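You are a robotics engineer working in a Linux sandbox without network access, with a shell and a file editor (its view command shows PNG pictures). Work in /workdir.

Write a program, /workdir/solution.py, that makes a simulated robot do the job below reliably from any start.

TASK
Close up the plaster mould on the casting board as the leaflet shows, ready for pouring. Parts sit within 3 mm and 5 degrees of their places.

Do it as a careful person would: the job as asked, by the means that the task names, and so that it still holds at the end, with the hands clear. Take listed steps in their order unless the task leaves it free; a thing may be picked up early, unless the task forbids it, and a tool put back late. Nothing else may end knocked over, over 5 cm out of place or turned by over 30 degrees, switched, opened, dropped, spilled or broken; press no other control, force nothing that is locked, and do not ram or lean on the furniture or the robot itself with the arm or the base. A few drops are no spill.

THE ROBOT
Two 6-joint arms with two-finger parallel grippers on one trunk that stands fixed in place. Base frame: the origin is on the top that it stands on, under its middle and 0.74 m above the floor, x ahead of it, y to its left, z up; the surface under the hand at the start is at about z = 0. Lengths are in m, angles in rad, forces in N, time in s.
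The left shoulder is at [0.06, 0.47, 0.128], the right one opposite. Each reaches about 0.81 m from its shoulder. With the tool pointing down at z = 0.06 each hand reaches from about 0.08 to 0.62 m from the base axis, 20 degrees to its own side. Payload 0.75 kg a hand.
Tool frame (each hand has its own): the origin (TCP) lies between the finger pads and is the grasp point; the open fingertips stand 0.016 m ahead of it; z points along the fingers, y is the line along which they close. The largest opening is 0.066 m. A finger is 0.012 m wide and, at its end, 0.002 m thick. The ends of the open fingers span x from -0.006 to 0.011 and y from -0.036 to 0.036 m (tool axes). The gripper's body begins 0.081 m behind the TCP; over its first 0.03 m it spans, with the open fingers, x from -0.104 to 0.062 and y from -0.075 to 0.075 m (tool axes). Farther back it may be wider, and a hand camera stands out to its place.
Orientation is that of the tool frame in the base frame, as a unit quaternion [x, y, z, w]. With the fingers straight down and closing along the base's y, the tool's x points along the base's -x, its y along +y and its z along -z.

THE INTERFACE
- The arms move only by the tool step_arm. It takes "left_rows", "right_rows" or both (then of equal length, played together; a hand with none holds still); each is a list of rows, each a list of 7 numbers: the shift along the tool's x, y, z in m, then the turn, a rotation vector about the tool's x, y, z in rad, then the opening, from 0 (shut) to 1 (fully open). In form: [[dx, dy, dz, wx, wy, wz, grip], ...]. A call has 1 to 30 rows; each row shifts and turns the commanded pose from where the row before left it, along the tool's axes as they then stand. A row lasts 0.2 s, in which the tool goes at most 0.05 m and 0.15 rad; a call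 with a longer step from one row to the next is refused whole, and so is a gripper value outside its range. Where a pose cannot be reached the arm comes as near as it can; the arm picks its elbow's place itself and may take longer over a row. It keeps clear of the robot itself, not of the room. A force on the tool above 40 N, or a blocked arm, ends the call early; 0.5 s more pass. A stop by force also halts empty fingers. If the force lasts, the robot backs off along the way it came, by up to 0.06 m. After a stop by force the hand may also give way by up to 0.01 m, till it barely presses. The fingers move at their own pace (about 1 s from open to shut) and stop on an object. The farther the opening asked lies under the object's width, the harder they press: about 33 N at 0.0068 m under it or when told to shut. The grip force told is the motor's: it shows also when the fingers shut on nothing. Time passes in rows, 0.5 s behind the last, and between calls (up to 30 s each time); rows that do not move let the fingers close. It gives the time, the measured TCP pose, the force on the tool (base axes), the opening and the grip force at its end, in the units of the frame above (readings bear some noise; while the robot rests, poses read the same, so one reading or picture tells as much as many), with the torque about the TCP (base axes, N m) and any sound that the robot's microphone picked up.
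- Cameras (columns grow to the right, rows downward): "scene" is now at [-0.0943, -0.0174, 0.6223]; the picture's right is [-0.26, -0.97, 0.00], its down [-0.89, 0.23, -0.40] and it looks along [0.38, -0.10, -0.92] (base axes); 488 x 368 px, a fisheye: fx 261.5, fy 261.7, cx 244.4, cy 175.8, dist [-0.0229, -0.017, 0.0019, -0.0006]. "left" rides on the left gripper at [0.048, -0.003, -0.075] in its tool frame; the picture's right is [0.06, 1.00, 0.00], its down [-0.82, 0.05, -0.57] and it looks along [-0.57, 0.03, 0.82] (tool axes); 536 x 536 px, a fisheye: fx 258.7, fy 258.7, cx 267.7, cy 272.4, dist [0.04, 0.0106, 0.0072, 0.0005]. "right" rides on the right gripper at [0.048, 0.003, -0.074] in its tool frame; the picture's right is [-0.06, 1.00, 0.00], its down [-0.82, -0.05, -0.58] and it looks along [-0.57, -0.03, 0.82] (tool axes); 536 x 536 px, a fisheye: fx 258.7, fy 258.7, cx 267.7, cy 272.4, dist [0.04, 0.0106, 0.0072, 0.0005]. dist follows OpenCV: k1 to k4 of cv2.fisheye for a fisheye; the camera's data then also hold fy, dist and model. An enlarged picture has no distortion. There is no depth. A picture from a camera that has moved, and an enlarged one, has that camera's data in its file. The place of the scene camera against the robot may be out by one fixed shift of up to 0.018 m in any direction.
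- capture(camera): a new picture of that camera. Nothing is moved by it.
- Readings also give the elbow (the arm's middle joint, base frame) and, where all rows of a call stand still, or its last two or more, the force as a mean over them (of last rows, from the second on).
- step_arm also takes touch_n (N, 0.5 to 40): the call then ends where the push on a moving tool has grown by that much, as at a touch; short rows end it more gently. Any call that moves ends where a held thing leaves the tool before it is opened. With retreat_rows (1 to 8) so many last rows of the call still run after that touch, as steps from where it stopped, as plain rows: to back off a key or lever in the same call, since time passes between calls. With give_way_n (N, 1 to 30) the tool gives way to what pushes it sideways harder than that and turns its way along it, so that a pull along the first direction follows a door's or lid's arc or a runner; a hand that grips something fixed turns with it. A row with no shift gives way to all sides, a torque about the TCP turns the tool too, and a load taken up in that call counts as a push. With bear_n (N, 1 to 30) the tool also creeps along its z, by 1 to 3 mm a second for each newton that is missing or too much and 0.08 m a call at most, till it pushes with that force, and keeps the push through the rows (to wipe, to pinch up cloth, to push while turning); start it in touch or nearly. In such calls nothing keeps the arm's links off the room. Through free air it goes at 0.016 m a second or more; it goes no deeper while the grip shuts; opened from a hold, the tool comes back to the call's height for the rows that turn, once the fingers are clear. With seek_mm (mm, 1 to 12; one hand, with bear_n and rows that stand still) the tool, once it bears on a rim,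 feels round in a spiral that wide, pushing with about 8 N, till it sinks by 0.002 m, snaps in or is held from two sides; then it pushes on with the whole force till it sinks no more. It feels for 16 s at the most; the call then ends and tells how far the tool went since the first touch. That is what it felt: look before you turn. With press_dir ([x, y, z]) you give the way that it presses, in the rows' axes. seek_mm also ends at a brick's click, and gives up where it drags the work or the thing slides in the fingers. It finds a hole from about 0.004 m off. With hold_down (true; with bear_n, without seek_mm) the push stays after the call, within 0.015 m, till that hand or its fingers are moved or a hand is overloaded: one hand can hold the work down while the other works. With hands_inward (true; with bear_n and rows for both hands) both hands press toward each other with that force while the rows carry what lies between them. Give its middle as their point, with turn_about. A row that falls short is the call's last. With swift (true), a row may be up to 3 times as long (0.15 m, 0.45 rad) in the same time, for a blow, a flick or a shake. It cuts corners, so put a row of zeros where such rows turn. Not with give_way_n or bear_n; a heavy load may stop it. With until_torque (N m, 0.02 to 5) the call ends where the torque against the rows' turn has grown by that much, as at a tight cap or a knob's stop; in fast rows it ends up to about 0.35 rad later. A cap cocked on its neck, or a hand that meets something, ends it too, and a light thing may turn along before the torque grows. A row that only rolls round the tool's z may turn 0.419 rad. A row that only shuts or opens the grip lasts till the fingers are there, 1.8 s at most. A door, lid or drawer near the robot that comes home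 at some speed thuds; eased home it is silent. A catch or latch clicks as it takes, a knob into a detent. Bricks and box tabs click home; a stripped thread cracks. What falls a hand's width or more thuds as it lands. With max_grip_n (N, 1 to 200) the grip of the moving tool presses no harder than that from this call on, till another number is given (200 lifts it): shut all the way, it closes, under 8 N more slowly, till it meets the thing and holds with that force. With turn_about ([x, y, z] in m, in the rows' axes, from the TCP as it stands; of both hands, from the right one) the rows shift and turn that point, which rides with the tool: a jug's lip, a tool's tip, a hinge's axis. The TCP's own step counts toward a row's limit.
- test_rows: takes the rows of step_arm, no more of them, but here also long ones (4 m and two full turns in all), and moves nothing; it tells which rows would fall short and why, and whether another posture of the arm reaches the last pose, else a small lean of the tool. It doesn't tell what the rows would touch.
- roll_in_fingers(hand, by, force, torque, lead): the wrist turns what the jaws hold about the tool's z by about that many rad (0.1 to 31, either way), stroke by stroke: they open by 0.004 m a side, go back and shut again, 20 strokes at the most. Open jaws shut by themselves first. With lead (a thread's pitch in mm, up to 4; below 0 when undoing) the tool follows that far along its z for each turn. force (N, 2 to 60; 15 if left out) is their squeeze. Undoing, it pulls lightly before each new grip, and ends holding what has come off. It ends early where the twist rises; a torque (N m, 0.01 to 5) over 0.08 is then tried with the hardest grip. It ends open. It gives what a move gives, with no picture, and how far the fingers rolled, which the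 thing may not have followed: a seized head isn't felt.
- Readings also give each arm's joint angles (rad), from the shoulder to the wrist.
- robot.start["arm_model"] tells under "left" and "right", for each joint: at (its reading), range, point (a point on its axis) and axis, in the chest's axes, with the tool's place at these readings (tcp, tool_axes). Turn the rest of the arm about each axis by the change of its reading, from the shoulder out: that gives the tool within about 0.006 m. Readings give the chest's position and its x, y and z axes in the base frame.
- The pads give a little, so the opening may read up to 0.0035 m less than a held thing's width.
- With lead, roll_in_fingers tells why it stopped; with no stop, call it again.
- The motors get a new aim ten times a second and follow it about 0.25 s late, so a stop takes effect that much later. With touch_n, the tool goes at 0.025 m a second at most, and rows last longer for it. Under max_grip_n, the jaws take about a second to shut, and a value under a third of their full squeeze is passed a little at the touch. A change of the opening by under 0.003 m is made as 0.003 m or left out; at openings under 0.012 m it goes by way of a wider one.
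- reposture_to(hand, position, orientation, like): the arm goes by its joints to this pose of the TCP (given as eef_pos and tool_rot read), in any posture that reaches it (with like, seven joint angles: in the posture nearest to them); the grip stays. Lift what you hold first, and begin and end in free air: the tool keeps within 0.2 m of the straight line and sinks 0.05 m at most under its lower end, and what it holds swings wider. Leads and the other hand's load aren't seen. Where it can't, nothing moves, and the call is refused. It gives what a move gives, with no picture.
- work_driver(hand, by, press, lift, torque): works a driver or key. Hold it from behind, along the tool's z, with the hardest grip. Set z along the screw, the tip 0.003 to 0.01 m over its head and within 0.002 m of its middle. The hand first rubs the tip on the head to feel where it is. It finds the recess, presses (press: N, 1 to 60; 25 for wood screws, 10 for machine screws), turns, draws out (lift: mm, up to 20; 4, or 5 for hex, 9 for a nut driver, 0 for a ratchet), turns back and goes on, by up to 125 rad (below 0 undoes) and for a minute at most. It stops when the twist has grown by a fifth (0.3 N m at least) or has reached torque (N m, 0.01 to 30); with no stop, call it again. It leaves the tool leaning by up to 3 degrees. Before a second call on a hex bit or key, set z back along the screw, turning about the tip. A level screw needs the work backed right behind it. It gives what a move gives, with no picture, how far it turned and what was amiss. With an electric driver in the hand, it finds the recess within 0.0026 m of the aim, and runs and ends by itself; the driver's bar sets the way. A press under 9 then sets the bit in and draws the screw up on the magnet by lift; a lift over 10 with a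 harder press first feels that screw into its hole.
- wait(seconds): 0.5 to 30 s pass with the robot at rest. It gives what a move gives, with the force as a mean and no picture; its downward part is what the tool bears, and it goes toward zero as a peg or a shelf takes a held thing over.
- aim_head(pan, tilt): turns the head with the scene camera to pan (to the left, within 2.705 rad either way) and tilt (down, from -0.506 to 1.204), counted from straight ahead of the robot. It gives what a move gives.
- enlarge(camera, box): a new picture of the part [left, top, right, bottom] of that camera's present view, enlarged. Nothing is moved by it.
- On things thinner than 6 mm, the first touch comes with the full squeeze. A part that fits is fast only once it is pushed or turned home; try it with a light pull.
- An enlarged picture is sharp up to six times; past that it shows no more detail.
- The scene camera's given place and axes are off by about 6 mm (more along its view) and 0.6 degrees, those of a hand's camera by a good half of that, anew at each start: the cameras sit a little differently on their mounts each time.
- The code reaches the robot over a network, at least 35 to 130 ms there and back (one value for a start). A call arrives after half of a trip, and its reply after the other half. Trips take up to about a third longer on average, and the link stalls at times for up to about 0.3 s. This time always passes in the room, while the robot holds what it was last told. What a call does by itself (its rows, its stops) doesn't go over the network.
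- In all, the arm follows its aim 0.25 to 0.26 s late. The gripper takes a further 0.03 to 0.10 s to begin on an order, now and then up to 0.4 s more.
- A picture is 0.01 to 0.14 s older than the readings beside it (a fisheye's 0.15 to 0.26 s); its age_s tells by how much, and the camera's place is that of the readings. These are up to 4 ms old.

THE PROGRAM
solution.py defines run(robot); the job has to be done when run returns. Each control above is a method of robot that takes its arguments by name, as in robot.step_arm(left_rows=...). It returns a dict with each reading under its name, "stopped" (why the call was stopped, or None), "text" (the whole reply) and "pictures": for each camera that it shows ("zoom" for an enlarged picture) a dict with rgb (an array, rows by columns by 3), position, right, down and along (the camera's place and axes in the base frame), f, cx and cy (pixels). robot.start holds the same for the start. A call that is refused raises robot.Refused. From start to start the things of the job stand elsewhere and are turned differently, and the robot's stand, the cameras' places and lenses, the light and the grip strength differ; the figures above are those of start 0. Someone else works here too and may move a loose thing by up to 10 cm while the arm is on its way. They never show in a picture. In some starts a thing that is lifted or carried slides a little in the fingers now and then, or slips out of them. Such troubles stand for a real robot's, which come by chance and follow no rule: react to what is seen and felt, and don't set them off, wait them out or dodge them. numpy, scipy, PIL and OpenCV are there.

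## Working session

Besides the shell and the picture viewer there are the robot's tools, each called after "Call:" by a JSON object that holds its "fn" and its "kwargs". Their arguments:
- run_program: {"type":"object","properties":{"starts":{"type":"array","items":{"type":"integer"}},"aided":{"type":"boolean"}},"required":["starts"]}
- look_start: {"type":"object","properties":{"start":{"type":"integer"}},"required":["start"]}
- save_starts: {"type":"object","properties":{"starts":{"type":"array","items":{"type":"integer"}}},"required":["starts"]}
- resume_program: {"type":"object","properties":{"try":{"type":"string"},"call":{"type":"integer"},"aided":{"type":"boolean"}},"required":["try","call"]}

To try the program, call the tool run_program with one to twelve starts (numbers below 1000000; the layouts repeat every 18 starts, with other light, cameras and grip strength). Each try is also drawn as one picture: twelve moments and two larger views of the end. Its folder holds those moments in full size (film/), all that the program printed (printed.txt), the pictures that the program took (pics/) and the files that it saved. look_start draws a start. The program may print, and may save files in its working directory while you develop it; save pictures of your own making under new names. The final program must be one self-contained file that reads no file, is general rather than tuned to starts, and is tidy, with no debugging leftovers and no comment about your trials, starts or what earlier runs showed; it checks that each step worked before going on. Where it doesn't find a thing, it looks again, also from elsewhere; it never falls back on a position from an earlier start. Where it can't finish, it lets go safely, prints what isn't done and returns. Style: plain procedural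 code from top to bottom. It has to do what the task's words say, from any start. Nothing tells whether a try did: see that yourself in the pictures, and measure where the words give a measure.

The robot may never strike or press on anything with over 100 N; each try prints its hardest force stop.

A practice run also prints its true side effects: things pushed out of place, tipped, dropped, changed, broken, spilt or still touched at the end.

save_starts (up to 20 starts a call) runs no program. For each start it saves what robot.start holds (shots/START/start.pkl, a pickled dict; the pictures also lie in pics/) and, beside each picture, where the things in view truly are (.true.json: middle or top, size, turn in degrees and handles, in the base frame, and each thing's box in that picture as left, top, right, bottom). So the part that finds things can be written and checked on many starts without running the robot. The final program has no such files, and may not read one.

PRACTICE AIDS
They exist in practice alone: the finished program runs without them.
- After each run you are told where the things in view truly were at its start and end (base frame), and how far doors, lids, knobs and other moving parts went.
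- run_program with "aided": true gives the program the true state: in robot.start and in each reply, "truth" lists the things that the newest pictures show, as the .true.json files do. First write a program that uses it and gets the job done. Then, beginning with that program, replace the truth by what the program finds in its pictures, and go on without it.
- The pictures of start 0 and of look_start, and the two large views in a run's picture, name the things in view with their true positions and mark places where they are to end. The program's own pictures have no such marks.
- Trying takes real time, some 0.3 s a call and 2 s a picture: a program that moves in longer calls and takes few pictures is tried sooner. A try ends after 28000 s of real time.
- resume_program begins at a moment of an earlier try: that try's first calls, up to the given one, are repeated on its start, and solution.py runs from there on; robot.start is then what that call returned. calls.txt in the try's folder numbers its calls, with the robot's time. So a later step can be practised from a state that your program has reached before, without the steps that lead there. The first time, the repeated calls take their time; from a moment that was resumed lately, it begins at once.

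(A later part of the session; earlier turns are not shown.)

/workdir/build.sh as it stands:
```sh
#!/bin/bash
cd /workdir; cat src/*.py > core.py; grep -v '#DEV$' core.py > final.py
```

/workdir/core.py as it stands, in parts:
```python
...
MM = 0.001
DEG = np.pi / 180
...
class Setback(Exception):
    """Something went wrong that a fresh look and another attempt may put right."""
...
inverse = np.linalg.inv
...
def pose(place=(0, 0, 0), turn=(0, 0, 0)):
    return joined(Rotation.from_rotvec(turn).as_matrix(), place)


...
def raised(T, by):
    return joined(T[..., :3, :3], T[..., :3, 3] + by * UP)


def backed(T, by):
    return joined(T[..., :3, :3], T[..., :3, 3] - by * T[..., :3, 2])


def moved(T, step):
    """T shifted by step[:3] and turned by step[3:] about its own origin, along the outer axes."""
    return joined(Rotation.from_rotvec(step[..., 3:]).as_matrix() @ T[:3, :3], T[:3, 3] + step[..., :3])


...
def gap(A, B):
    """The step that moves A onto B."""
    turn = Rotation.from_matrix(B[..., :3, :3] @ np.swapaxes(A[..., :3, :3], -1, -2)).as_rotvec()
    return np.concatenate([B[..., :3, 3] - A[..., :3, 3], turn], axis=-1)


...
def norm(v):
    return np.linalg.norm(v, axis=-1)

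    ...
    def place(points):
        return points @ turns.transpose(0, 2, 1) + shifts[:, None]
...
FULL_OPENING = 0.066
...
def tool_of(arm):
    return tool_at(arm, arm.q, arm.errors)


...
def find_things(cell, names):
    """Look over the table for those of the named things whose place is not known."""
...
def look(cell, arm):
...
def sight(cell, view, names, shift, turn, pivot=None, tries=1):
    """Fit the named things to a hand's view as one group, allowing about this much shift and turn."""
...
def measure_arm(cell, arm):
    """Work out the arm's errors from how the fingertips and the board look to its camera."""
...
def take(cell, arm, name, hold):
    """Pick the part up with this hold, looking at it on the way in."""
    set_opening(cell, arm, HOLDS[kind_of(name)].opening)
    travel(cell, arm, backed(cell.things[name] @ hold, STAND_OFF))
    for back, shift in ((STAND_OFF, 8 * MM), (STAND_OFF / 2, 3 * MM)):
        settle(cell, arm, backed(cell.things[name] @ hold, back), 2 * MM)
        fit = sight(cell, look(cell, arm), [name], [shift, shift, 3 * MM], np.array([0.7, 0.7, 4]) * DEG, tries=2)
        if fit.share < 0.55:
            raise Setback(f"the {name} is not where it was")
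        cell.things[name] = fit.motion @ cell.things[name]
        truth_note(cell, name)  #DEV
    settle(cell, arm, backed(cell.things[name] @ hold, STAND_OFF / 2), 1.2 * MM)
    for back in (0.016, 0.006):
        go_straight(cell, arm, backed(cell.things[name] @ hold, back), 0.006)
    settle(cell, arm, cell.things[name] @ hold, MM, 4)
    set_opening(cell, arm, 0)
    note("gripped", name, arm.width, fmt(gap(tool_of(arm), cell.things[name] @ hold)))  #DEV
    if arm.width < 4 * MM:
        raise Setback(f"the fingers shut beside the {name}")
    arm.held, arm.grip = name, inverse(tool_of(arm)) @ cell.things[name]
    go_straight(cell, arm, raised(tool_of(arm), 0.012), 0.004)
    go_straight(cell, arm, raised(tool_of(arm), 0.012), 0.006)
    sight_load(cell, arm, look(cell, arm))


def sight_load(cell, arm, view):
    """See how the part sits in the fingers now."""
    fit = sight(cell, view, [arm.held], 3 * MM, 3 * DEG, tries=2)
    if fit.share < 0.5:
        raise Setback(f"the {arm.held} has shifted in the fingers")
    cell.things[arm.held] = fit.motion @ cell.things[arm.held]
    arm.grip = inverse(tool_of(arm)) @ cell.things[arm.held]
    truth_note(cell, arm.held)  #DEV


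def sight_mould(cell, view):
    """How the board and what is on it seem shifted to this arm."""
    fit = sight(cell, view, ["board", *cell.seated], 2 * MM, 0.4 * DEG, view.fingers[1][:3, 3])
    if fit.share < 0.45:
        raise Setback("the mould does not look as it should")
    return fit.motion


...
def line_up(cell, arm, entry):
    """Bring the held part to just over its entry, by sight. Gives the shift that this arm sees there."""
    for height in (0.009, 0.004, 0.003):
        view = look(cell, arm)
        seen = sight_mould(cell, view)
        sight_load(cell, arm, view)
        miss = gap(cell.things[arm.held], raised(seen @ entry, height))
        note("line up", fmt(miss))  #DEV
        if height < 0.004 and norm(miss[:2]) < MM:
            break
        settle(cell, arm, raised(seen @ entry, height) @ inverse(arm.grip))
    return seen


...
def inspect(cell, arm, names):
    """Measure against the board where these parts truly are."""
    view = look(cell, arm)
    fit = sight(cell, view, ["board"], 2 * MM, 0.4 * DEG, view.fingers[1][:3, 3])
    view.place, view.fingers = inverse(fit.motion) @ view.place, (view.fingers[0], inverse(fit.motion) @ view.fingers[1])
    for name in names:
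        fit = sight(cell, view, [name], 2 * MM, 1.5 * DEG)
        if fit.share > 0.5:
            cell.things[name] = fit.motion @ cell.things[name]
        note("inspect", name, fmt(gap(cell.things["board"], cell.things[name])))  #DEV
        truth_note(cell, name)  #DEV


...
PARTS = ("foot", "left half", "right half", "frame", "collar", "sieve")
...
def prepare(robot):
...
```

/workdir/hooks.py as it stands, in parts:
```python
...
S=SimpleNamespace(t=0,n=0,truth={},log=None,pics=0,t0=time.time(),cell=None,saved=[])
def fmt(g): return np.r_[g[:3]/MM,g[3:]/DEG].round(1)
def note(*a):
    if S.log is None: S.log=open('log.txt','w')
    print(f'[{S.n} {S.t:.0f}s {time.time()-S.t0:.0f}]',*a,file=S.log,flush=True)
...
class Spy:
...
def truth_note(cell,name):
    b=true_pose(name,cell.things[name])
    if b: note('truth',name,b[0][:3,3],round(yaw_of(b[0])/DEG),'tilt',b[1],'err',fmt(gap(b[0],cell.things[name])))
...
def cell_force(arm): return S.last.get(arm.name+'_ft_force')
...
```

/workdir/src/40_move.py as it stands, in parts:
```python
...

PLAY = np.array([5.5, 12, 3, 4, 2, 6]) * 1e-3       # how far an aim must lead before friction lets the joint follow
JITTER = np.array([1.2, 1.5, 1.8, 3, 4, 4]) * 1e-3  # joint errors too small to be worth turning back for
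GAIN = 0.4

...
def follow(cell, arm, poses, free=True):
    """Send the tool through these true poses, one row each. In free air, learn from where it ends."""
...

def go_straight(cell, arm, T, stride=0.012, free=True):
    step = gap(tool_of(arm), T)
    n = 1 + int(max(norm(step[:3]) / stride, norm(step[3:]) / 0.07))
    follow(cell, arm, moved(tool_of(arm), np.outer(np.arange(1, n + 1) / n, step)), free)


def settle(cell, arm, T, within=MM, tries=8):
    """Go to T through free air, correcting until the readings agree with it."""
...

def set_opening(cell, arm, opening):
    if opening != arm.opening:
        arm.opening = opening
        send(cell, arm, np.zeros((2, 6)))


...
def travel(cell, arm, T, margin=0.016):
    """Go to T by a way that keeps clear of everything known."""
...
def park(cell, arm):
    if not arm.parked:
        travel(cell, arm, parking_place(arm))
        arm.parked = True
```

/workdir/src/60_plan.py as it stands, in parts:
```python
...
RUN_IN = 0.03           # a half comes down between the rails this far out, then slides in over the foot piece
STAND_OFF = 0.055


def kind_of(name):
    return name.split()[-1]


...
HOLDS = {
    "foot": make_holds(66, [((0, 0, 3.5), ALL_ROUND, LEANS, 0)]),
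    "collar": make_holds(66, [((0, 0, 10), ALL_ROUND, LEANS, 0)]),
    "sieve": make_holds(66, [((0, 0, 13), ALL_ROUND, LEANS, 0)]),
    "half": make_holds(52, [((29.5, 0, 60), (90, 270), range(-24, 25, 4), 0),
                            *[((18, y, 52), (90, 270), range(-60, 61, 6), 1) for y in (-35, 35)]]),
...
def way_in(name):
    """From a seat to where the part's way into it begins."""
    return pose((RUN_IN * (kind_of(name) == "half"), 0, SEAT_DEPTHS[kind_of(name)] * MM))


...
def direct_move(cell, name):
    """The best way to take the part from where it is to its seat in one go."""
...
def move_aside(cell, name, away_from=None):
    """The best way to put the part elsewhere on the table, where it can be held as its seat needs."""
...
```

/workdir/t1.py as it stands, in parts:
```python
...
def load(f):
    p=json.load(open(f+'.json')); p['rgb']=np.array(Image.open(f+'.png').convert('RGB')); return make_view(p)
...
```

View /workdir/start0/pics/000_scene.png

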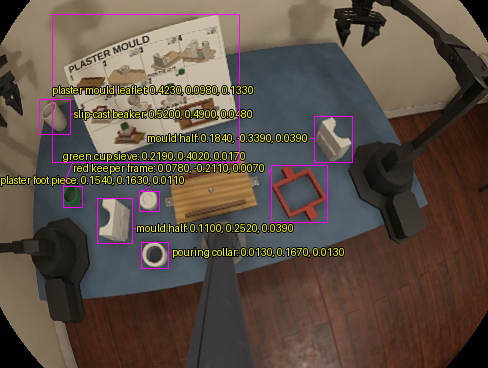

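```bash
cd /workdir && ls runs runs/* | head -80; ls tmp pics | head -60; cat solution.py
```

```text
runs:
001_start0
003_start4
004_start4
005_start4
006_start4
007_start4
008_start22
009_start9
010_start10
010_start32
011_start22
011_start4
012_start0
012_start22
013_start4
014_start10
014_start22
014_start4

runs/001_start0:
calls.txt
film
film.png
pics
printed.txt
solution.py

runs/003_start4:
calls.txt
film
film.png
pics
printed.txt
solution.py

runs/004_start4:
calls.txt
film
film.png
log.pkl
pics
printed.txt
solution.py

runs/005_start4:
calls.txt
film
film.png
pics
printed.txt
solution.py

runs/006_start4:
calls.txt
film
film.png
pics
printed.txt
probe.pkl
solution.py

runs/007_start4:
calls.txt
film
film.png
pics
printed.txt
solution.py

runs/008_start22:
calls.txt
film
film.png
log.pkl
pics
printed.txt
solution.py

runs/009_start9:
pics:

tmp:
a.png
b.png
cal_010_start10.pkl
cal_010_start32.pkl
o2.txt
s00.png
s01.png
s02.png
s03.png
s04.png
s05.png
s06.png
s07.png
s08.png
s09.png
s10.png
s11.png
s12.png
s13.png
s14.png
s15.png
s16.png
s17.png
import sys; sys.path.insert(0,'/workdir')
from hooks import *
def run(robot):
    robot=Spy(robot)
    cell = SimpleNamespace(robot=robot, things={"stand": np.eye(4)}, seated=[], head_error=np.eye(4),
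                           arms=[make_arm(robot.start, "left", 1), make_arm(robot.start, "right", -1)])
    clear_the_view(cell); rng=np.random.default_rng(0)
    arm=cell.arms[0]; T0=joined(about(1,.3)@FINGERS_DOWN,(.14,.02,.11)); travel(cell,arm,T0)
    P0=core.PLAY.copy(); J0=core.JITTER.copy()
    for tag,P,J,G in (('base',P0,J0,.4),('g.25',P0,J0,.25),('g.7',P0,J0,.7),('p4=0',P0*[1,1,1,1,0,1],J0,.4),('p2,4=0',P0*[1,1,0,0,0,1],J0,.4),('J2',P0,J0*1.7,.4)):
        core.PLAY,core.JITTER,core.GAIN=P,J,G; A=[];B=[]
        for k in range(8):
            go_straight(cell,arm,raised(T0,.025)); go_straight(cell,arm,raised(T0,.018))
            T=pose(np.r_[rng.normal(size=2)*.002,0])@T0; a=[];b=[]
            for h in (.009,.004,.003,.003,.003):
                go_straight(cell,arm,raised(T,h)); a.append(gap(raised(T,h),tool_of(arm))[:3])
            for h in (.001,-.001,-.003,-.007):
                go_straight(cell,arm,raised(T,h),free=False); b.append(gap(raised(T,h),tool_of(arm))[:3])
            A.append(a);B.append(b)
        A=np.array(A)*1000;B=np.array(B)*1000
        print(tag,'settle xy',np.sqrt((A[...,:2]**2).sum(2).mean(0)).round(1),'z',A[...,2].std(0).round(1),'descend xy',np.sqrt((B[...,:2]**2).sum(2).mean(0)).round(1),'z',B[...,2].mean(0).round(1),'x,y',np.sqrt((B[...,:2]**2).mean((0,1))).round(2))
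```

```bash
cd /workdir && cat runs/013_start4/log.txt | cut -c1-190 | tail -n +45 | head -170
```

```text
[60 84s 35] fingertips 0.99 [-3.3 -2.  -0.3 -0.1 -0.1  0.1]
[64 87s 36] fingertips 0.98 [-3.4 -2.  -0.1 -0.1 -0.1  0.2]
[64 87s 37] travel right 2 -65.0 [100. 100.]
[67 95s 39] sight 10 ['board'] 0.99 729 [-19.4   6.3   5.4  -1.6   1.8  -3.1] col 0.33
[67 95s 39] travel right 2 -0.7 [91.4 83.7]
[71 104s 42] sight 11 ['board'] 0.83 595 [-8.6  0.2 -0.8  0.2  0.1 -0.4] col 0.77
[71 104s 42] travel right 2 -25.0 [ 85.4 100. ]
[74 112s 44] sight 12 ['board'] 0.94 595 [-0.7 -0.5  0.2  0.3  0.  -0. ] col 0.75
[74 112s 44] travel right 2 -65.0 [100. 100.]
[77 117s 46] sight 13 ['board'] 0.99 931 [ 0.4 -1.4 -0.7  0.4  0.2  0. ] col 0.6
[77 117s 46] travel right 2 -11.6 [100.   46.6]
[80 122s 48] sight 14 ['board'] 0.93 369 [ 2.   1.7 -1.6  0.3  0.2  0. ] col 0.73
[80 122s 48] travel right 2 -13.1 [ 46.9 100. ]
[83 129s 50] sight 15 ['board'] 0.98 941 [-0.7 -0.6 -0.3  0.1  0.  -0.1] col 0.57
[83 129s 50] travel right 2 -16.4 [99.2 66.9]
[86 135s 52] sight 16 ['board'] 0.97 548 [-0.3 -1.5  1.5 -0.1 -0.3 -0.1] col 0.54
[86 135s 52] travel right 2 -32.4 [ 66.9 100. ]
[89 143s 55] sight 17 ['board'] 0.92 739 [ 2.3 -0.4 -0.2 -0.1  0.3  0.1] col 0.48
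[89 143s 55] travel right 2 -30.4 [100.   65.4]
[92 148s 57] sight 18 ['board'] 0.98 988 [ 0.1 -0.  -0.6  0.   0.1 -0. ] col 0.61
[92 148s 57] errors right [18.3 -4.7  1.8  0.   0.   0.2] [ 0.51  0.23 -0.01 -1.63 -1.22 -3.11] [-3.4 -2.3 -0.6 -0.4  0.2  0. ] 0.54
[92 148s 57] travel right 2 -53.4 [ 66.4 100. ]
[93 155s 58] PLAN foot True left 3.7004900499662843 [ -1.3  -5.   19.6  11.8 -15.3  74.3] [ 0.1598 -0.0056]
[93 155s 58] travel left 2 -14.7 [100.   36.8]
[96 163s 59] settled 2 [ 1.3 -0.1  2.9 -0.5 -0.5 -0.1]
[98 164s 60] sight 19 ['foot'] 0.93 141 [-0.5 -0.1  1.3 -0.   0.   0. ] col 1.0
[98 164s 60] truth foot [0.282 0.087 0.   ] -97 tilt 0 err [19.1 -4.6  1.3  0.   0.  97. ]
[99 165s 61] settled 1 [-1.6  1.1 -0.7  0.3  0.6 -0. ]
[101 166s 62] sight 20 ['foot'] 0.97 148 [ 0.8  0.8  0.3  0.   0.1 -0. ] col 1.0
[101 166s 62] truth foot [0.282 0.087 0.   ] -97 tilt 0 err [19.9 -3.7  1.6  0.1  0.1 97. ]
[104 169s 62] settled 3 [ 0.7 -0.9 -0.9 -0.1 -0.2 -0.1]
[107 173s 63] settled 1 [ 0.5  0.4  0.6 -0.1  0.1  0.1]
[108 174s 63] gripped foot 0.0466 [-0.2 -0.   1.5  0.   0.1  0. ]
[112 178s 65] sight 21 ['foot'] 0.85 123 [ 0.  -1.2  0.5  0.2  0.1 -0. ] col 0.96
[112 178s 65] truth foot [0.28  0.091 0.017] -97 tilt 1 err [20.5 -4.2  2.8  1.9 -0.7 97.1]
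[112 178s 65] travel left 5 -0.7 [18.8 21.9]
[118 189s 70] sight 22 ['board'] 0.84 499 [ 1.1  0.6  0.7  0.2  0.2 -0.1] col 0.66
[118 189s 70] sight 23 ['foot'] 0.88 122 [-0.  -0.1 -0.1 -0.8  1.1 -0. ] col 0.73
[118 189s 70] truth foot [0.138 0.001 0.041] 23 tilt 1 err [20.6 -4.9  1.4  0.2  1.3 97.4]
[118 189s 70] line up [  2.1  -1.  -11.3   0.9  -0.7  -0.2]
[126 197s 72] settled 7 [ 0.4 -0.7  1.4 -0.1 -0.   0.1]
[128 198s 74] sight 24 ['board'] 0.91 532 [ 1.3  0.4  1.   0.1  0.1 -0. ] col 0.68
[128 198s 74] sight 25 ['foot'] 0.87 130 [-0.  -0.1 -0.  -1.   0.5  0. ] col 0.84
[128 198s 74] truth foot [0.138 0.001 0.028] 23 tilt 2 err [20.9 -5.1  2.5  0.5  1.2 97.1]
[128 198s 74] line up [ 2.1 -1.1 -4.1  0.6 -0.9  0.1]
[136 205s 77] settled 7 [-0.2 -1.1 -0.6 -0.2  0.2  0.1]
[138 206s 78] sight 26 ['board'] 0.94 546 [1.3 0.3 1.4 0.1 0.1 0. ] col 0.67
[138 206s 78] sight 27 ['foot'] 0.92 140 [-0.1 -0.1  0.2 -0.7  0.4 -0. ] col 0.7
[138 206s 78] truth foot [0.141 0.    0.023] 23 tilt 3 err [20.5 -5.   4.  -0.2  0.8 97.2]
[138 206s 78] line up [-0.5 -0.2 -1.3  0.7 -0.2  0.1]
[139 208s 79] enter [ 0.4  2.6  0.5  0.2  0.3 -0.1] [-1.2, 7.9, 0.1]
[140 209s 79] enter [ 0.5 -1.2 -1.2  0.   0.1  0.4] [-2.3, 7.5, -0.2]
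[141 210s 79] enter [-0.1 -2.2 -2.  -0.1 -0.2 -0.2] [0.6, -0.8, 1.8]
[142 211s 80] sink [-1.1 -2.6  6.9 -0.3 -0.3 -0.4] [0.9, 0.9, 8.1]
[143 212s 80] sink [-0.6 -1.   1.7 -0.3 -0.2 -0.2] [0.2, 1.5, 5.5]
[144 213s 80] sink [-0.9 -1.1  1.8 -0.3 -0.1 -0.2] [0.5, 3.3, 6.8]
[145 214s 81] sink [-0.1 -1.   1.3 -0.4 -0.1 -0.3] [1.2, 0.4, 9.7]
[146 215s 81] sink [-0.6 -0.8  1.1 -0.4 -0.  -0.3] [-0.6, 6.1, 10.0]
[151 221s 83] sight 28 ['board'] 0.89 582 [0.7 0.2 1.2 0.  0.1 0. ] col 0.74
[151 221s 83] sight 29 ['foot'] 0.82 124 [-0.7 -0.3 -2.  -0.3  0.3 -0. ] col 0.62
[151 221s 83] inspect foot [ -0.2  -0.8  12.5  -0.    1.  119.7]
[151 221s 83] truth foot [ 0.14  -0.001  0.012] 23 tilt 0 err [19.6 -5.4  0.5 -0.2  0.9 97. ]
[151 221s 83] PLAN left half True left 3.740079459183004 [ 29.5  -4.9  76.2  12.6 -12.6  89.4] [ 0.1598 -0.0056]
[152 223s 84] travel left 2 -3.0 [35.4 35.3]
[155 228s 85] settled 2 [ 0.4 -1.2  1.3 -0.2 -0.5 -0.1]
[157 229s 86] sight 30 ['left half'] 0.93 249 [-1.2 -0.7  1.  -0.3  0.1  0.1] col 0.87
[157 229s 86] truth left half [0.2451 0.2276 0.    ] 104 tilt 0 err [18.1 -4.8  1.1 -0.3  0.1  0.1]
[159 232s 86] settled 2 [-0.7 -0.1 -1.5 -0.  -0.3 -0.2]
[161 233s 88] sight 31 ['left half'] 0.9 241 [ 0.1 -0.1  0.6 -0.2  0.1  0. ] col 0.91
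[161 233s 88] truth left half [0.2451 0.2276 0.    ] 104 tilt 0 err [18.2 -5.   1.7 -0.5  0.1  0.1]
[161 233s 88] settled 0 [-0.6 -0.  -1.5 -0.1 -0.1 -0.2]
[164 236s 88] settled 1 [-0.1 -0.2 -1.5  0.1  0.   0. ]
[165 238s 89] gripped left half 0.0138 [ 0.9 -0.5  1.  -0.2  0.  -0.5]
[169 241s 91] sight 32 ['left half'] 0.98 164 [-0.5  0.9 -0.3 -0.1 -0.3 -0.4] col 0.87
[169 241s 91] truth left half [0.2407 0.2315 0.021 ] 103 tilt 1 err [18.7 -4.   1.5  0.2  0.4  0.2]
[169 241s 91] travel left 4 -4.1 [21.6 20.1]
[174 248s 95] sight 33 ['board', 'foot'] 0.93 367 [0.6 0.7 0.2 0.  0.  0. ] col 0.56
[174 248s 95] sight 34 ['left half'] 0.94 158 [-0.1 -0.1 -0.3 -0.1 -0.   0. ] col 0.89
[174 248s 95] truth left half [0.138 0.031 0.04 ] 90 tilt 1 err [21.  -5.   1.6  0.3 -0.3  0.1]
[174 248s 95] line up [  1.2  -0.9 -11.   -0.3   0.3   0.2]
[180 254s 97] settled 6 [-0.4 -0.5  1.1 -0.2  0.2 -0.1]
[182 255s 98] sight 35 ['board', 'foot'] 0.94 378 [ 0.7  0.4  0.6 -0.1  0.1 -0. ] col 0.54
[182 255s 98] sight 36 ['left half'] 0.95 160 [-0.   0.  -0.   0.1  0.   0. ] col 0.91
[182 255s 98] truth left half [0.14  0.03  0.028] 90 tilt 1 err [20.8 -5.4  1.6  0.  -0.1  0.6]
[182 255s 98] line up [-0.5  0.1 -3.5 -0.1  0.1 -0.4]
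[184 257s 99] settled 2 [ 0.3 -0.2 -0.  -0.2  0.  -0.2]
[186 258s 100] sight 37 ['board', 'foot'] 0.95 377 [ 0.8  0.3  0.7 -0.1  0.1 -0. ] col 0.53
[186 258s 101] sight 38 ['left half'] 0.93 156 [-0.   0.   0.   0.   0.1  0.1] col 0.9
[186 258s 101] truth left half [0.139 0.031 0.024] 90 tilt 1 err [20.9 -5.6  2.   0.2  0.2  0.5]
[186 258s 101] line up [ 0.4 -0.8 -0.9 -0.2 -0.1 -0.3]
[187 260s 101] enter [ 1.8 -0.2  0.4 -0.1 -0.2 -0.3] [0.3, -2.5, -0.4]
[188 261s 101] enter [-0.9  0.4 -1.5 -0.   0.4  0.3] [-0.2, -1.1, -0.3]
[189 262s 102] enter [ 1.5  1.6 -2.5  0.1 -0.2  0. ] [-1.3, 3.3, -1.5]
[190 263s 102] slide [-0.3 28.4  0.9 -0.1 -0.1  0.1] [2.3, -0.1, 4.0]
[191 264s 102] slide [-0.5 30.2  0.9  0.1  0.1 -0.3] [1.9, -7.1, -2.1]
[192 265s 103] slide [-0.5 28.2  1.1  0.6 -0.  -0.2] [-1.3, 7.2, -3.1]
[193 266s 103] slide [ 0.3 19.7  2.8 -0.   0.2  0.5] [-0.4, 6.1, -1.9]
[194 267s 104] slide [ 0.4 15.6  3.  -0.1  0.1  0.1] [-2.1, 7.9, -3.7]
[195 268s 104] slide [-0.7  9.4  2.  -0.3 -0.  -0. ] [-2.4, 7.8, -2.3]
[196 269s 105] slide [ 0.4  5.7  1.2  0.3 -0.2 -0.4] [-2.3, 7.6, -2.9]
[197 270s 105] slide [-0.5  0.1  1.7  0.  -0.   0.3] [-2.1, 7.2, -3.3]
[198 271s 105] slide [-0.9 -1.2  2.1 -0.2  0.  -0.1] [-2.7, 7.5, -3.0]
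[199 272s 106] sink [ 0.2 -1.6  1.2 -0.3  0.  -0.1] [-1.5, 3.7, -2.0]
[200 273s 106] sink [-0.  -1.6  0.8 -0.3  0.1 -0.1] [-1.4, 5.6, 2.5]
[201 274s 107] sink [ 0.2 -2.1  0.8 -0.4  0.  -0.1] [0.3, 2.2, 6.3]
[206 280s 109] sight 39 ['board'] 0.88 375 [1.  0.3 0.7 0.1 0.  0. ] col 0.71
[206 280s 109] sight 40 ['left half'] 0.83 221 [-1.3  0.2 -0.6 -0.2  0.2  0.1] col 0.72
[206 280s 109] inspect left half [-0.6 -1.8 13.1 -0.3  0.7 90. ]
[206 280s 109] truth left half [ 0.14  -0.001  0.012] 90 tilt 0 err [19.2 -6.4  1.1 -0.6  0.3  0.3]
[206 280s 109] sight 41 ['foot'] 0.93 100 [-0.2  0.1 -0.4 -0.1  0.2 -0. ] col 0.94
[206 280s 109] inspect foot [ -0.4  -0.8  12.    0.1   1.2 119.7]
[206 280s 109] truth foot [ 0.14  -0.001  0.012] 22 tilt 0 err [19.4 -5.4  0.  -0.1  1.1 98. ]
[206 280s 109] PLAN right half True right 3.7075672770047596 [ 29.5   5.4  76.1 -15.7 -15.7 -89. ] [ 0.1598 -0.0056]
[206 280s 109] travel left 2 -14.9 [ 28.4 100. ]
[208 288s 110] travel right 2 -18.1 [100.   34.1]
[210 294s 111] settled 1 [ 0.3 -1.4  1.2  0.2 -0.  -0.3]
[212 295s 113] sight 42 ['right half'] 0.98 263 [-0.1  0.7  1.1 -0.1  0.2  0.1] col 0.82
[212 295s 113] truth right half [ 0.2282 -0.1966  0.    ] 7 tilt 0 err [21.3 -5.3  1.1 -0.1  0.2  0.5]
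[213 296s 113] settled 1 [ 0.6 -0.6 -0.1 -0.2  0.3 -0.1]
[215 297s 114] sight 43 ['right half'] 0.96 258 [ 0.1 -0.2 -0.3 -0.1  0.1  0. ] col 0.71
[215 297s 114] truth right half [ 0.2282 -0.1966  0.    ] 7 tilt 0 err [21.4 -5.5  0.9 -0.2  0.2  0.5]
[215 297s 114] settled 0 [ 0.5  0.3 -0.  -0.2  0.3  0. ]
[218 301s 115] settled 1 [-0.3 -0.7  0.   0.2 -0.   0. ]
[219 303s 115] gripped right half 0.0143 [-0.5  0.5  1.5  0.1 -0.2  0.3]
[223 306s 118] sight 44 ['right half'] 0.97 163 [ 0.9  0.6  0.7  0.4 -0.4  1.5] col 0.68
[223 306s 118] truth right half [ 0.2273 -0.2003  0.02  ] 9 tilt 1 err [20.6 -4.6  1.5 -0.6  0.4 -0.1]
[223 306s 118] travel right 4 -2.0 [20.  20.1]
[228 316s 122] sight 45 ['board', 'foot', 'left half'] 0.92 268 [ 0.5 -1.   0.2  0.2  0.  -0.1] col 0.03
[228 316s 122] sight 46 ['right half'] 0.93 157 [ 0.   0.   0.1  0.1 -0.   0.1] col 0.42
[228 316s 122] truth right half [ 0.139 -0.031  0.039] -90 tilt 0 err [20.6 -6.2  0.8 -0.2 -0.   0.4]
[228 316s 122] line up [ 0.9  1.  -9.   0.4  0.  -0.2]
[236 323s 125] settled 7 [-2.2  0.5 -0.9 -0.   0.5 -0. ]
[238 324s 126] sight 47 ['board', 'foot', 'left half'] 0.91 284 [ 0.7 -0.4  0.5  0.3  0.  -0.2] col 0.03
[238 324s 126] sight 48 ['right half'] 0.92 155 [-0.1 -0.  -0.1 -0.   0.1  0. ] col 0.41
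[238 324s 126] truth right half [ 0.142 -0.032  0.03 ] -90 tilt 0 err [21.2 -4.8  1.6  0.2 -0.4  0.2]
[238 324s 126] line up [-2.4  1.2 -5.4  0.1  0.4 -0.1]
[242 328s 127] settled 4 [-0.8 -0.1  1.1  0.2  0.2 -0.1]
[244 329s 128] sight 49 ['board', 'foot', 'left half'] 0.92 280 [ 0.2 -0.3  0.1  0.1  0.  -0. ] col 0.03
[244 329s 129] sight 50 ['right half'] 0.94 158 [0.  0.  0.  0.1 0.1 0. ] col 0.43
[244 329s 129] truth right half [ 0.141 -0.029  0.024] -90 tilt 0 err [20.8 -5.4  1.8  0.5 -0.2  0.2]
[244 329s 129] line up [-1.7 -1.3 -1.3 -0.4  0.3  0. ]
[248 333s 130] settled 4 [-0.2  0.1 -0.9 -0.1  0.2 -0.3]
[249 334s 130] enter [-0.4  0.9  1.7  0.2  0.2 -0.6] [-0.3, -1.5, -1.3]
[250 335s 131] enter [ 0.5 -0.6 -1.5  0.  -0.   0.2] [-1.0, -0.1, 0.1]
[251 336s 131] enter [ 1.   0.2 -2.1  0.2 -0.2  0.1] [1.0, -0.1, 0.2]
[252 337s 132] slide [  0.2 -29.9   2.1   0.1  -0.1  -0.1] [0.5, -0.2, 0.3]
[253 338s 132] slide [ -0.3 -30.4   1.4  -0.1   0.    0.1] [-1.8, -4.3, -1.2]
[254 339s 132] slide [ -0.2 -28.4   0.8  -0.6   0.3  -0.5] [-1.4, -7.2, -0.7]
[255 340s 133] slide [ -0.2 -20.3   1.2  -0.3   0.2   0. ] [-1.8, -7.1, 0.0]
[256 341s 133] slide [  0.3 -16.3   1.1  -0.   -0.2   0.4] [-0.7, -5.7, -0.1]
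[257 343s 134] slide [-0.2 -8.8  1.7  0.1 -0.2  0. ] [-0.9, -7.0, -2.6]
[258 344s 134] slide [ 0.2 -4.4  1.9 -0.   0.1  0.1] [-1.9, -7.3, -2.2]
[259 345s 134] slide [ 0.7 -1.7  1.4 -0.   0.1  0. ] [-1.1, -7.8, -1.7]
[260 346s 135] slide [-0.4 -0.3  1.6 -0.1  0.1  0.1] [-1.5, -8.1, -2.2]
[261 346s 135] sink [ 0.2  0.7  1.4  0.1 -0.2 -0.1] [0.8, -3.7, 2.3]
[262 348s 136] sink [ 0.2  0.7  1.4  0.1 -0.2 -0.1] [1.1, -4.9, 6.1]
[267 354s 138] sight 51 ['board'] 0.87 246 [ 0.7 -0.  -0.2  0.1  0.  -0. ] col 0.5
[267 354s 138] sight 52 ['right half'] 0.94 234 [-0.8  0.2 -0.5 -0.2  0.1 -0. ] col 0.49
[267 354s 138] inspect right half [ -0.5   0.6  13.1  -0.    0.  -90.2]
[267 354s 138] truth right half [0.139 0.    0.012] -90 tilt 0 err [20.3 -5.   1.1 -0.   0.   0.1]
[267 354s 138] sight 53 ['left half'] 0.83 152 [-0.1  1.2  0.6  0.6  0.2 -0.4] col 0.58
[267 354s 138] inspect left half [-0.9 -0.2 13.5  0.4  0.4 89.6]
[267 354s 138] truth left half [0.139 0.    0.012] -90 tilt 0 err [ 19.9  -5.8   1.5   0.8   0.  179.9]
[267 354s 138] sight 54 ['foot'] 0.83 64 [-0.1  0.3 -0.1 -0.  -0.   0. ] col 1.0
[267 354s 138] inspect foot [ -0.5  -0.4  11.9   0.1   1.2 119.7]
[267 354s 138] truth foot [0.14  0.    0.012] 22 tilt 0 err [19.3 -6.  -0.1 -0.2  1.1 98. ]
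[267 354s 139] PLAN frame False right 6.096424068358618 [ -3.9 -49.6  18.8   0.   -9.   -0. ] [ 0.1  -0.27]
[268 357s 140] travel right 2 -2.0 [30.6 43.3]
[271 363s 141] settled 2 [ 0.8 -1.1  1.  -0.2 -0.3  0.1]
[273 364s 142] sight 55 ['frame'] 0.92 419 [ 1.3 -0.2  2.   0.   0.1  0. ] col 0.67
```

```bash
cd /workdir && ls runs/001_start0/pics | head; ls runs/013_start4; cat runs/013_start4/printed.txt | head -50; head -30 runs/013_start4/calls.txt
```

```text
000_left.json
000_left.png
000_right.json
000_right.png
000_scene.json
000_scene.png
001_zoom.json
001_zoom.png
002_zoom.json
002_zoom.png
calls.txt
film
film.png
log.txt
ov
pics
printed.txt
solution.py
[] [ 0.1598 -0.0056]
Traceback (most recent call last):
  File "solution.py", line 24, in run
    put_on_table(cell,m.arm,m.place); continue
    ~~~~~~~~~~~~^^^^^^^^^^^^^^^^^^^^
  File "/workdir/core.py", line 1140, in put_on_table
    let_go(cell, arm)
    ~~~~~~^^^^^^^^^^^
  File "/workdir/core.py", line 1130, in let_go
    set_opening(cell, arm, min(arm.width + 0.012, FULL_OPENING))
    ~~~~~~~~~~~^^^^^^^^^^^^^^^^^^^^^^^^^^^^^^^^^^^^^^^^^^^^^^^^^
  File "/workdir/core.py", line 651, in set_opening
    send(cell, arm, np.zeros((2, 6)))
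    ~~~~^^^^^^^^^^^^^^^^^^^^^^^^^^^^^
  File "/workdir/core.py", line 616, in send
    raise Setback(f"the {arm.name} arm was stopped: {reply['stopped'] or 'out of reach'}")
core.Setback: the right arm was stopped: stopped in row 1 (right hand): the force on the tool passed its limit at 45 N (the readings are from after the stop); the commanded pose is now the measured one
1 1.8 s step_arm
2 2.7 s step_arm
3 3.9 s step_arm
4 5.8 s step_arm
5 7.0 s aim_head
6 8.1 s wait
7 8.2 s capture
8 8.4 s enlarge
9 8.9 s capture
10 9.2 s capture
11 9.4 s enlarge
12 9.8 s enlarge
13 10.1 s enlarge
14 10.8 s enlarge
15 11.5 s enlarge
16 11.9 s enlarge
17 12.0 s enlarge
18 12.4 s enlarge
19 12.7 s enlarge
20 14.3 s step_arm
21 15.4 s wait
22 15.5 s capture
23 15.7 s enlarge
24 17.3 s step_arm
25 18.4 s wait
26 18.5 s capture
27 18.6 s enlarge
28 25.1 s step_arm
29 26.2 s wait
30 26.3 s capture
```

```bash
cd /workdir && cat runs/013_start4/log.txt | cut -c1-190 | tail -n 45
```

```text
[252 337s 132] slide [  0.2 -29.9   2.1   0.1  -0.1  -0.1] [0.5, -0.2, 0.3]
[253 338s 132] slide [ -0.3 -30.4   1.4  -0.1   0.    0.1] [-1.8, -4.3, -1.2]
[254 339s 132] slide [ -0.2 -28.4   0.8  -0.6   0.3  -0.5] [-1.4, -7.2, -0.7]
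[255 340s 133] slide [ -0.2 -20.3   1.2  -0.3   0.2   0. ] [-1.8, -7.1, 0.0]
[256 341s 133] slide [  0.3 -16.3   1.1  -0.   -0.2   0.4] [-0.7, -5.7, -0.1]
[257 343s 134] slide [-0.2 -8.8  1.7  0.1 -0.2  0. ] [-0.9, -7.0, -2.6]
[258 344s 134] slide [ 0.2 -4.4  1.9 -0.   0.1  0.1] [-1.9, -7.3, -2.2]
[259 345s 134] slide [ 0.7 -1.7  1.4 -0.   0.1  0. ] [-1.1, -7.8, -1.7]
[260 346s 135] slide [-0.4 -0.3  1.6 -0.1  0.1  0.1] [-1.5, -8.1, -2.2]
[261 346s 135] sink [ 0.2  0.7  1.4  0.1 -0.2 -0.1] [0.8, -3.7, 2.3]
[262 348s 136] sink [ 0.2  0.7  1.4  0.1 -0.2 -0.1] [1.1, -4.9, 6.1]
[267 354s 138] sight 51 ['board'] 0.87 246 [ 0.7 -0.  -0.2  0.1  0.  -0. ] col 0.5
[267 354s 138] sight 52 ['right half'] 0.94 234 [-0.8  0.2 -0.5 -0.2  0.1 -0. ] col 0.49
[267 354s 138] inspect right half [ -0.5   0.6  13.1  -0.    0.  -90.2]
[267 354s 138] truth right half [0.139 0.    0.012] -90 tilt 0 err [20.3 -5.   1.1 -0.   0.   0.1]
[267 354s 138] sight 53 ['left half'] 0.83 152 [-0.1  1.2  0.6  0.6  0.2 -0.4] col 0.58
[267 354s 138] inspect left half [-0.9 -0.2 13.5  0.4  0.4 89.6]
[267 354s 138] truth left half [0.139 0.    0.012] -90 tilt 0 err [ 19.9  -5.8   1.5   0.8   0.  179.9]
[267 354s 138] sight 54 ['foot'] 0.83 64 [-0.1  0.3 -0.1 -0.  -0.   0. ] col 1.0
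[267 354s 138] inspect foot [ -0.5  -0.4  11.9   0.1   1.2 119.7]
[267 354s 138] truth foot [0.14  0.    0.012] 22 tilt 0 err [19.3 -6.  -0.1 -0.2  1.1 98. ]
[267 354s 139] PLAN frame False right 6.096424068358618 [ -3.9 -49.6  18.8   0.   -9.   -0. ] [ 0.1  -0.27]
[268 357s 140] travel right 2 -2.0 [30.6 43.3]
[271 363s 141] settled 2 [ 0.8 -1.1  1.  -0.2 -0.3  0.1]
[273 364s 142] sight 55 ['frame'] 0.92 419 [ 1.3 -0.2  2.   0.   0.1  0. ] col 0.67
[273 364s 142] truth frame [ 0.068 -0.295  0.   ] 146 tilt 0 err [21.9 -6.6  2.   0.   0.1 -0.1]
[274 365s 142] settled 1 [ 0.3 -0.6  0.3 -0.1 -0.  -0.5]
[276 366s 143] sight 56 ['frame'] 0.93 402 [-0.3 -0.2 -0.3 -0.1 -0.   0.1] col 0.67
[276 366s 143] truth frame [ 0.068 -0.295  0.   ] 146 tilt 0 err [21.6 -6.8  1.7 -0.   0.   0. ]
[276 366s 143] settled 0 [ 0.6 -0.2  0.9 -0.   0.  -0.5]
[279 370s 144] settled 1 [-1.  -0.3  0.6 -0.2  0.4 -0.2]
[280 371s 144] gripped frame 0.0089 [-0.1  0.2  1.8  0.2  0.3 -0.3]
[284 375s 147] sight 57 ['frame'] 0.96 323 [ 0.3 -0.4 -1.6  1.3 -0.8  0.1] col 0.55
[284 375s 147] truth frame [ 0.068 -0.296  0.022] 146 tilt 2 err [22.4 -6.3  3.5  1.5 -1.1 -0. ]
[284 375s 147] travel right 2 -3.6 [ 1.3 21. ]
[287 378s 148] sight 58 ['frame'] 0.94 316 [ 0.  -0.   0.1 -0.   0.   0. ] col 0.57
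[287 378s 148] truth frame [ 0.078 -0.268  0.016] 144 tilt 1 err [20.9 -5.8  3.2 -0.5  0.6  0.2]
[289 380s 149] settled 2 [ 0.1  0.4 -1.7  0.3  0.2 -0.2]
[290 381s 149] sink [-0.2 -0.2  5.1 -0.2 -0.3  0. ] [-0.3, 0.4, 3.1]
[291 382s 150] sink [-0.1  0.   2.7 -0.1 -0.3 -0.1] [1.3, 0.4, 1.4]
[292 383s 150] sink [ 0.1  0.5  1.7 -0.  -0.3  0.1] [0.3, -1.0, 8.8]
[293 384s 150] sink [ 0.2  1.5  1.6  0.3 -0.3  0.1] [-0.3, -6.8, 20.6]
[294 385s 150] sink [ 0.3  2.8  0.9  0.6 -0.4  0.2] [-1.2, -5.2, 22.4]
[295 386s 151] sink [ 0.5  3.5  0.8  0.7 -0.4  0.1] [-0.1, -6.2, 26.3]
[296 387s 151] HALT stopped in row 1 (right hand): the force on the tool passed its limit at 45 N (the readings are from after the stop); the commanded pose is now the measured one ['stopped
```

View /workdir/runs/001_start0/pics/001_zoom.png

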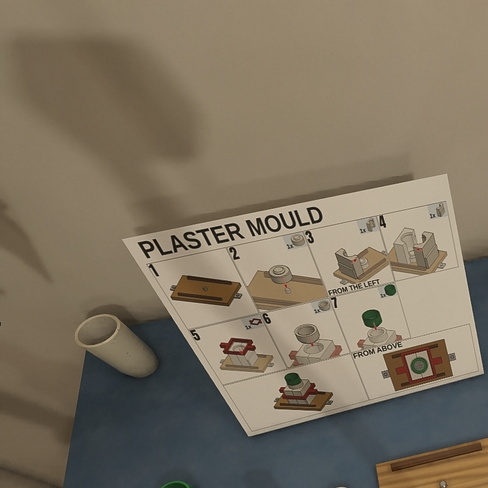

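```bash
cd /workdir && sed -i 's/PLAY = np.array(\[5.5, 12, 3, 4, 2, 6\])/PLAY = np.array([5.5, 12, 3, 4, 0, 6])/; s/^GAIN = 0.4/GAIN = 0.35/' src/40_move.py && cat > src/70_handle.py <<'EOF'


# ---------------------------------------------------------------- taking and placing

def take(cell, arm, name, hold):
    """Pick the part up with this hold, looking at it on the way in."""
    set_opening(cell, arm, HOLDS[kind_of(name)].opening)
    travel(cell, arm, backed(cell.things[name] @ hold, STAND_OFF))
    for back, shift in ((STAND_OFF, 8 * MM), (STAND_OFF / 2, 3 * MM)):
        settle(cell, arm, backed(cell.things[name] @ hold, back), 2 * MM)
        fit = sight(cell, look(cell, arm), [name], [shift, shift, 3 * MM], np.array([0.7, 0.7, 4]) * DEG, tries=2)
        if fit.share < 0.55:
            raise Setback(f"the {name} is not where it was")
        cell.things[name] = fit.motion @ cell.things[name]
        truth_note(cell, name)  #DEV
    goal = cell.things[name] @ hold
    settle(cell, arm, backed(goal, STAND_OFF / 2), 1.2 * MM)
    if ease(cell, arm, backed(goal, STAND_OFF / 2), goal, 5 * MM) > 4 * MM:
        raise Setback(f"the fingers met something on the way to the {name}")
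    settle(cell, arm, goal, MM, 3)
    set_opening(cell, arm, 0)
    note("gripped", name, arm.width, fmt(gap(tool_of(arm), cell.things[name] @ hold)))  #DEV
    if arm.width < 4 * MM:
        raise Setback(f"the fingers shut beside the {name}")
    arm.held, arm.grip = name, inverse(tool_of(arm)) @ cell.things[name]
    go_straight(cell, arm, raised(tool_of(arm), 0.012), 0.004)
    go_straight(cell, arm, raised(tool_of(arm), 0.012), 0.006)
    sight_load(cell, arm, look(cell, arm), afresh=True)


def sight_load(cell, arm, view, afresh=False):
    """See how the part sits in the fingers now."""
    fit = sight(cell, view, [arm.held], 3 * MM, 3 * DEG, tries=2)
    if fit.share < 0.5:
        raise Setback(f"the {arm.held} has shifted in the fingers")
    if afresh or norm(fit.step[:3]) > 0.7 * MM or norm(fit.step[3:]) > 2 * DEG:
        cell.things[arm.held] = fit.motion @ cell.things[arm.held]
        arm.grip = inverse(tool_of(arm)) @ cell.things[arm.held]
    truth_note(cell, arm.held)  #DEV


def sight_mould(cell, view):
    """How the board and what is on it seem shifted to this arm."""
    fit = sight(cell, view, ["board", *cell.seated], 2 * MM, 0.4 * DEG, view.fingers[1][:3, 3])
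    if fit.share < 0.45:
        raise Setback("the mould does not look as it should")
    return fit.motion


def ease_load(cell, arm, first, last):
    return ease(cell, arm, first @ inverse(arm.grip), last @ inverse(arm.grip), 2.5 * MM)


def lower(cell, arm, place, height):
    """Lower the held part from this height onto its place; tells whether it got there."""
    return ease_load(cell, arm, raised(place, height), raised(place, -3 * MM)) < 6.5 * MM


def let_go(cell, arm):
    relax(cell, arm)
    name, arm.held, arm.grip = arm.held, None, None
    set_opening(cell, arm, min(arm.width + 0.012, FULL_OPENING))
    set_opening(cell, arm, HOLDS[kind_of(name)].opening)
    go_straight(cell, arm, backed(tool_of(arm), STAND_OFF), 0.006)


def put_on_table(cell, arm, place):
    travel(cell, arm, raised(place, 0.022) @ inverse(arm.grip))
    sight_load(cell, arm, look(cell, arm))
    settle(cell, arm, raised(place, 8 * MM) @ inverse(arm.grip), 2 * MM)
    if not lower(cell, arm, place, 8 * MM):
        raise Setback(f"something is under the {arm.held}")
    let_go(cell, arm)


def line_up(cell, arm, entry):
    """Bring the held part to just over its entry, by sight. Gives the shift that this arm sees there."""
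    for height in (2 * HOVER, HOVER, HOVER, HOVER):
        view = look(cell, arm)
        seen = sight_mould(cell, view)
        sight_load(cell, arm, view)
        miss = gap(cell.things[arm.held], raised(seen @ entry, HOVER))
        note("line up", fmt(miss))  #DEV
        if norm(miss[:2]) < MM and abs(miss[2]) < 2.5 * MM and norm(miss[3:]) < DEG:
            break
        settle(cell, arm, raised(seen @ entry, height) @ inverse(arm.grip))
    return seen


def insert(cell, arm, seat):
    """Take the held part along its guide from over the entry to the seat; tells whether it got there."""
    entry = seat @ way_in(arm.held)
    if kind_of(arm.held) != "half":
        return lower(cell, arm, seat, entry[2, 3] - seat[2, 3] + HOVER)
    skim = raised(seat, 2 * MM)
    outside = skim @ pose((RUN_IN, 0, 0))
    return (ease_load(cell, arm, raised(entry, HOVER), outside) < 4 * MM
            and ease_load(cell, arm, outside, skim @ pose((-0.5 * MM, 0, 0))) < 3 * MM and lower(cell, arm, seat, 2 * MM))


def put_in_seat(cell, arm, seat):
    entry = seat @ way_in(arm.held)
    travel(cell, arm, raised(entry, 0.02) @ inverse(arm.grip))
    for _ in range(4):
        if insert(cell, arm, line_up(cell, arm, entry) @ seat):
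            return let_go(cell, arm)
        note("BLOCKED")  #DEV
        relax(cell, arm)
        go_straight(cell, arm, raised(tool_of(arm), entry[2, 3] + 2 * HOVER - cell.things[arm.held][2, 3]), 4 * MM)
    raise Setback(f"the {arm.held} does not go in")


def inspect(cell, arm, names):
    """Measure against the board where these parts truly are."""
    view = look(cell, arm)
    fit = sight(cell, view, ["board"], 2 * MM, 0.4 * DEG, view.fingers[1][:3, 3])
    view.place, view.fingers = inverse(fit.motion) @ view.place, (view.fingers[0], inverse(fit.motion) @ view.fingers[1])
    for name in names:
        fit = sight(cell, view, [name], 2 * MM, 1.5 * DEG)
        if fit.share > 0.5:
            cell.things[name] = fit.motion @ cell.things[name]
        note("inspect", name, fmt(gap(cell.things["board"], cell.things[name])))  #DEV
        truth_note(cell, name)  #DEV
EOF
python3 - <<'EOF'
import re
p='/workdir/src/40_move.py'; s=open(p).read()
s=s.replace('''def set_opening(cell, arm, opening):''','''def ease(cell, arm, first, last, stride):
    """Go along a line in short steps, and stop where something holds the tool back. Gives how far short it is."""
    step = gap(first, last)
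    way, n = step[:3] / norm(step[:3]), int(np.ceil(norm(step[:3]) / stride))
    for T in moved(first, np.outer(np.arange(1, n + 1) / n, step)):
        follow(cell, arm, T[None], free=False)
        note("ease", fmt(gap(last, tool_of(arm))), round(gap(tool_of(arm), T)[:3] @ way * 1000, 1), cell_force(arm))  #DEV
        if gap(tool_of(arm), T)[:3] @ way > 4.5 * MM:
            break
    return gap(tool_of(arm), last)[:3] @ way


def relax(cell, arm):
    """Stop pushing: aim at where the tool is."""
    arm.slack = np.zeros(6)
    follow(cell, arm, tool_of(arm)[None], free=False)


def set_opening(cell, arm, opening):''')
s=s.replace('''def go_straight(cell, arm, T, stride=0.012, free=True):''','''def go_straight(cell, arm, T, stride=0.012):''').replace("np.outer(np.arange(1, n + 1) / n, step)), free)","np.outer(np.arange(1, n + 1) / n, step)))")
open(p,'w').write(s)
p='/workdir/src/60_plan.py'; s=open(p).read()
s=s.replace("STAND_OFF = 0.055\n","STAND_OFF = 0.055\nHOVER = 0.005\n")
open(p,'w').write(s)
EOF
cat >> hooks.py <<'EOF'
def checkpoint(cell,tag):
    r=cell.robot; cell.robot=None
    pickle.dump((cell,S.n),open(f'cp_{S.n}_{tag.replace(" ","_")}.pkl','wb')); cell.robot=r
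def restore(robot,path):
    cell,S.n=pickle.load(open(path,'rb')); cell.robot=Spy(robot); return cell
core.checkpoint=checkpoint
EOF
cat > main_dev.py <<'EOF'
import sys; sys.path.insert(0,'/workdir')
from hooks import *
def run(robot):
    cell=prepare(Spy(robot))
    print([n for n in (*PARTS,'beaker','leaflet','board') if n not in cell.things],cell.things['board'][:2,3])
    if cell.things['left half'][1,3]<cell.things['right half'][1,3]:
        cell.things['left half'],cell.things['right half']=cell.things['right half'],cell.things['left half']
    for arm in cell.arms:
        measure_arm(cell,arm); park(cell,arm)
    cell.things['stand']=pose(np.mean([a.errors[:3] for a in cell.arms],axis=0))
    go(cell)
def go(cell):
    for name in PARTS:
      if name in cell.seated: continue
      for attempt in range(3):
        checkpoint(cell,name)
        m=direct_move(cell,name); direct=np.isfinite(m.merit)
        if not direct: m=move_aside(cell,name)
        note('PLAN',name,direct,m.arm.name,m.merit,fmt(gap(pose(turn=(np.pi,0,0)),m.hold)),m.place[:2,3])
        for a in cell.arms:
            if a is not m.arm: park(cell,a)
        try:
            take(cell,m.arm,name,m.hold)
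        except Setback as e:
            note('SETBACK',e); print(e)
            if m.arm.held: return
            park(cell,m.arm); del cell.things[name]; find_things(cell,[name]); continue
        if not direct:
            put_on_table(cell,m.arm,m.place); continue
        put_in_seat(cell,m.arm,m.place); cell.seated.append(name); inspect(cell,m.arm,cell.seated[::-1]); break
    for a in cell.arms: park(cell,a)
EOF
./build.sh; cp main_dev.py solution.py; python3 -c "import hooks"
```

```text
(no output)
```

Call:
{"fn": "run_program", "kwargs": {"starts": [4], "aided": true}}

```text
start 4: the program ran to its end; ended at 643 s after 554 calls; force stops 0; side effects: none; picture: runs/015_start4/film.png
truly, at the start (base frame, m): plaster foot piece middle [0.282, 0.087, 0.011], turned -97.0 degrees; mould half middle [0.249, -0.194, 0.039], turned 7.0 degrees; mould half middle [0.24, 0.248, 0.039], turned 104.0 degrees; red keeper frame middle [0.068, -0.295, 0.007], turned 146.0 degrees; pouring collar middle [0.105, 0.23, 0.013], turned 78.0 degrees; green cup sieve middle [0.256, 0.004, 0.017], turned 96.0 degrees; slip-cast beaker middle [0.52, 0.49, 0.048], turned -90.0 degrees; plaster mould leaflet middle [0.445, -0.021, 0.133], turned -97.0 degrees
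truly, at the end (base frame, m): mould half middle [0.141, -0.02, 0.051], turned -90.0 degrees; mould half middle [0.14, 0.022, 0.051], turned 90.0 degrees; red keeper frame middle [0.14, 0.002, 0.059], turned 90.0 degrees; pouring collar middle [0.14, 0.002, 0.097], turned 78.0 degrees; green cup sieve middle [0.14, 0.001, 0.119], turned 37.0 degrees; slip-cast beaker middle [0.52, 0.49, 0.048], turned -90.0 degrees
[] [ 0.1598 -0.0056]
the right half is not where it was
```

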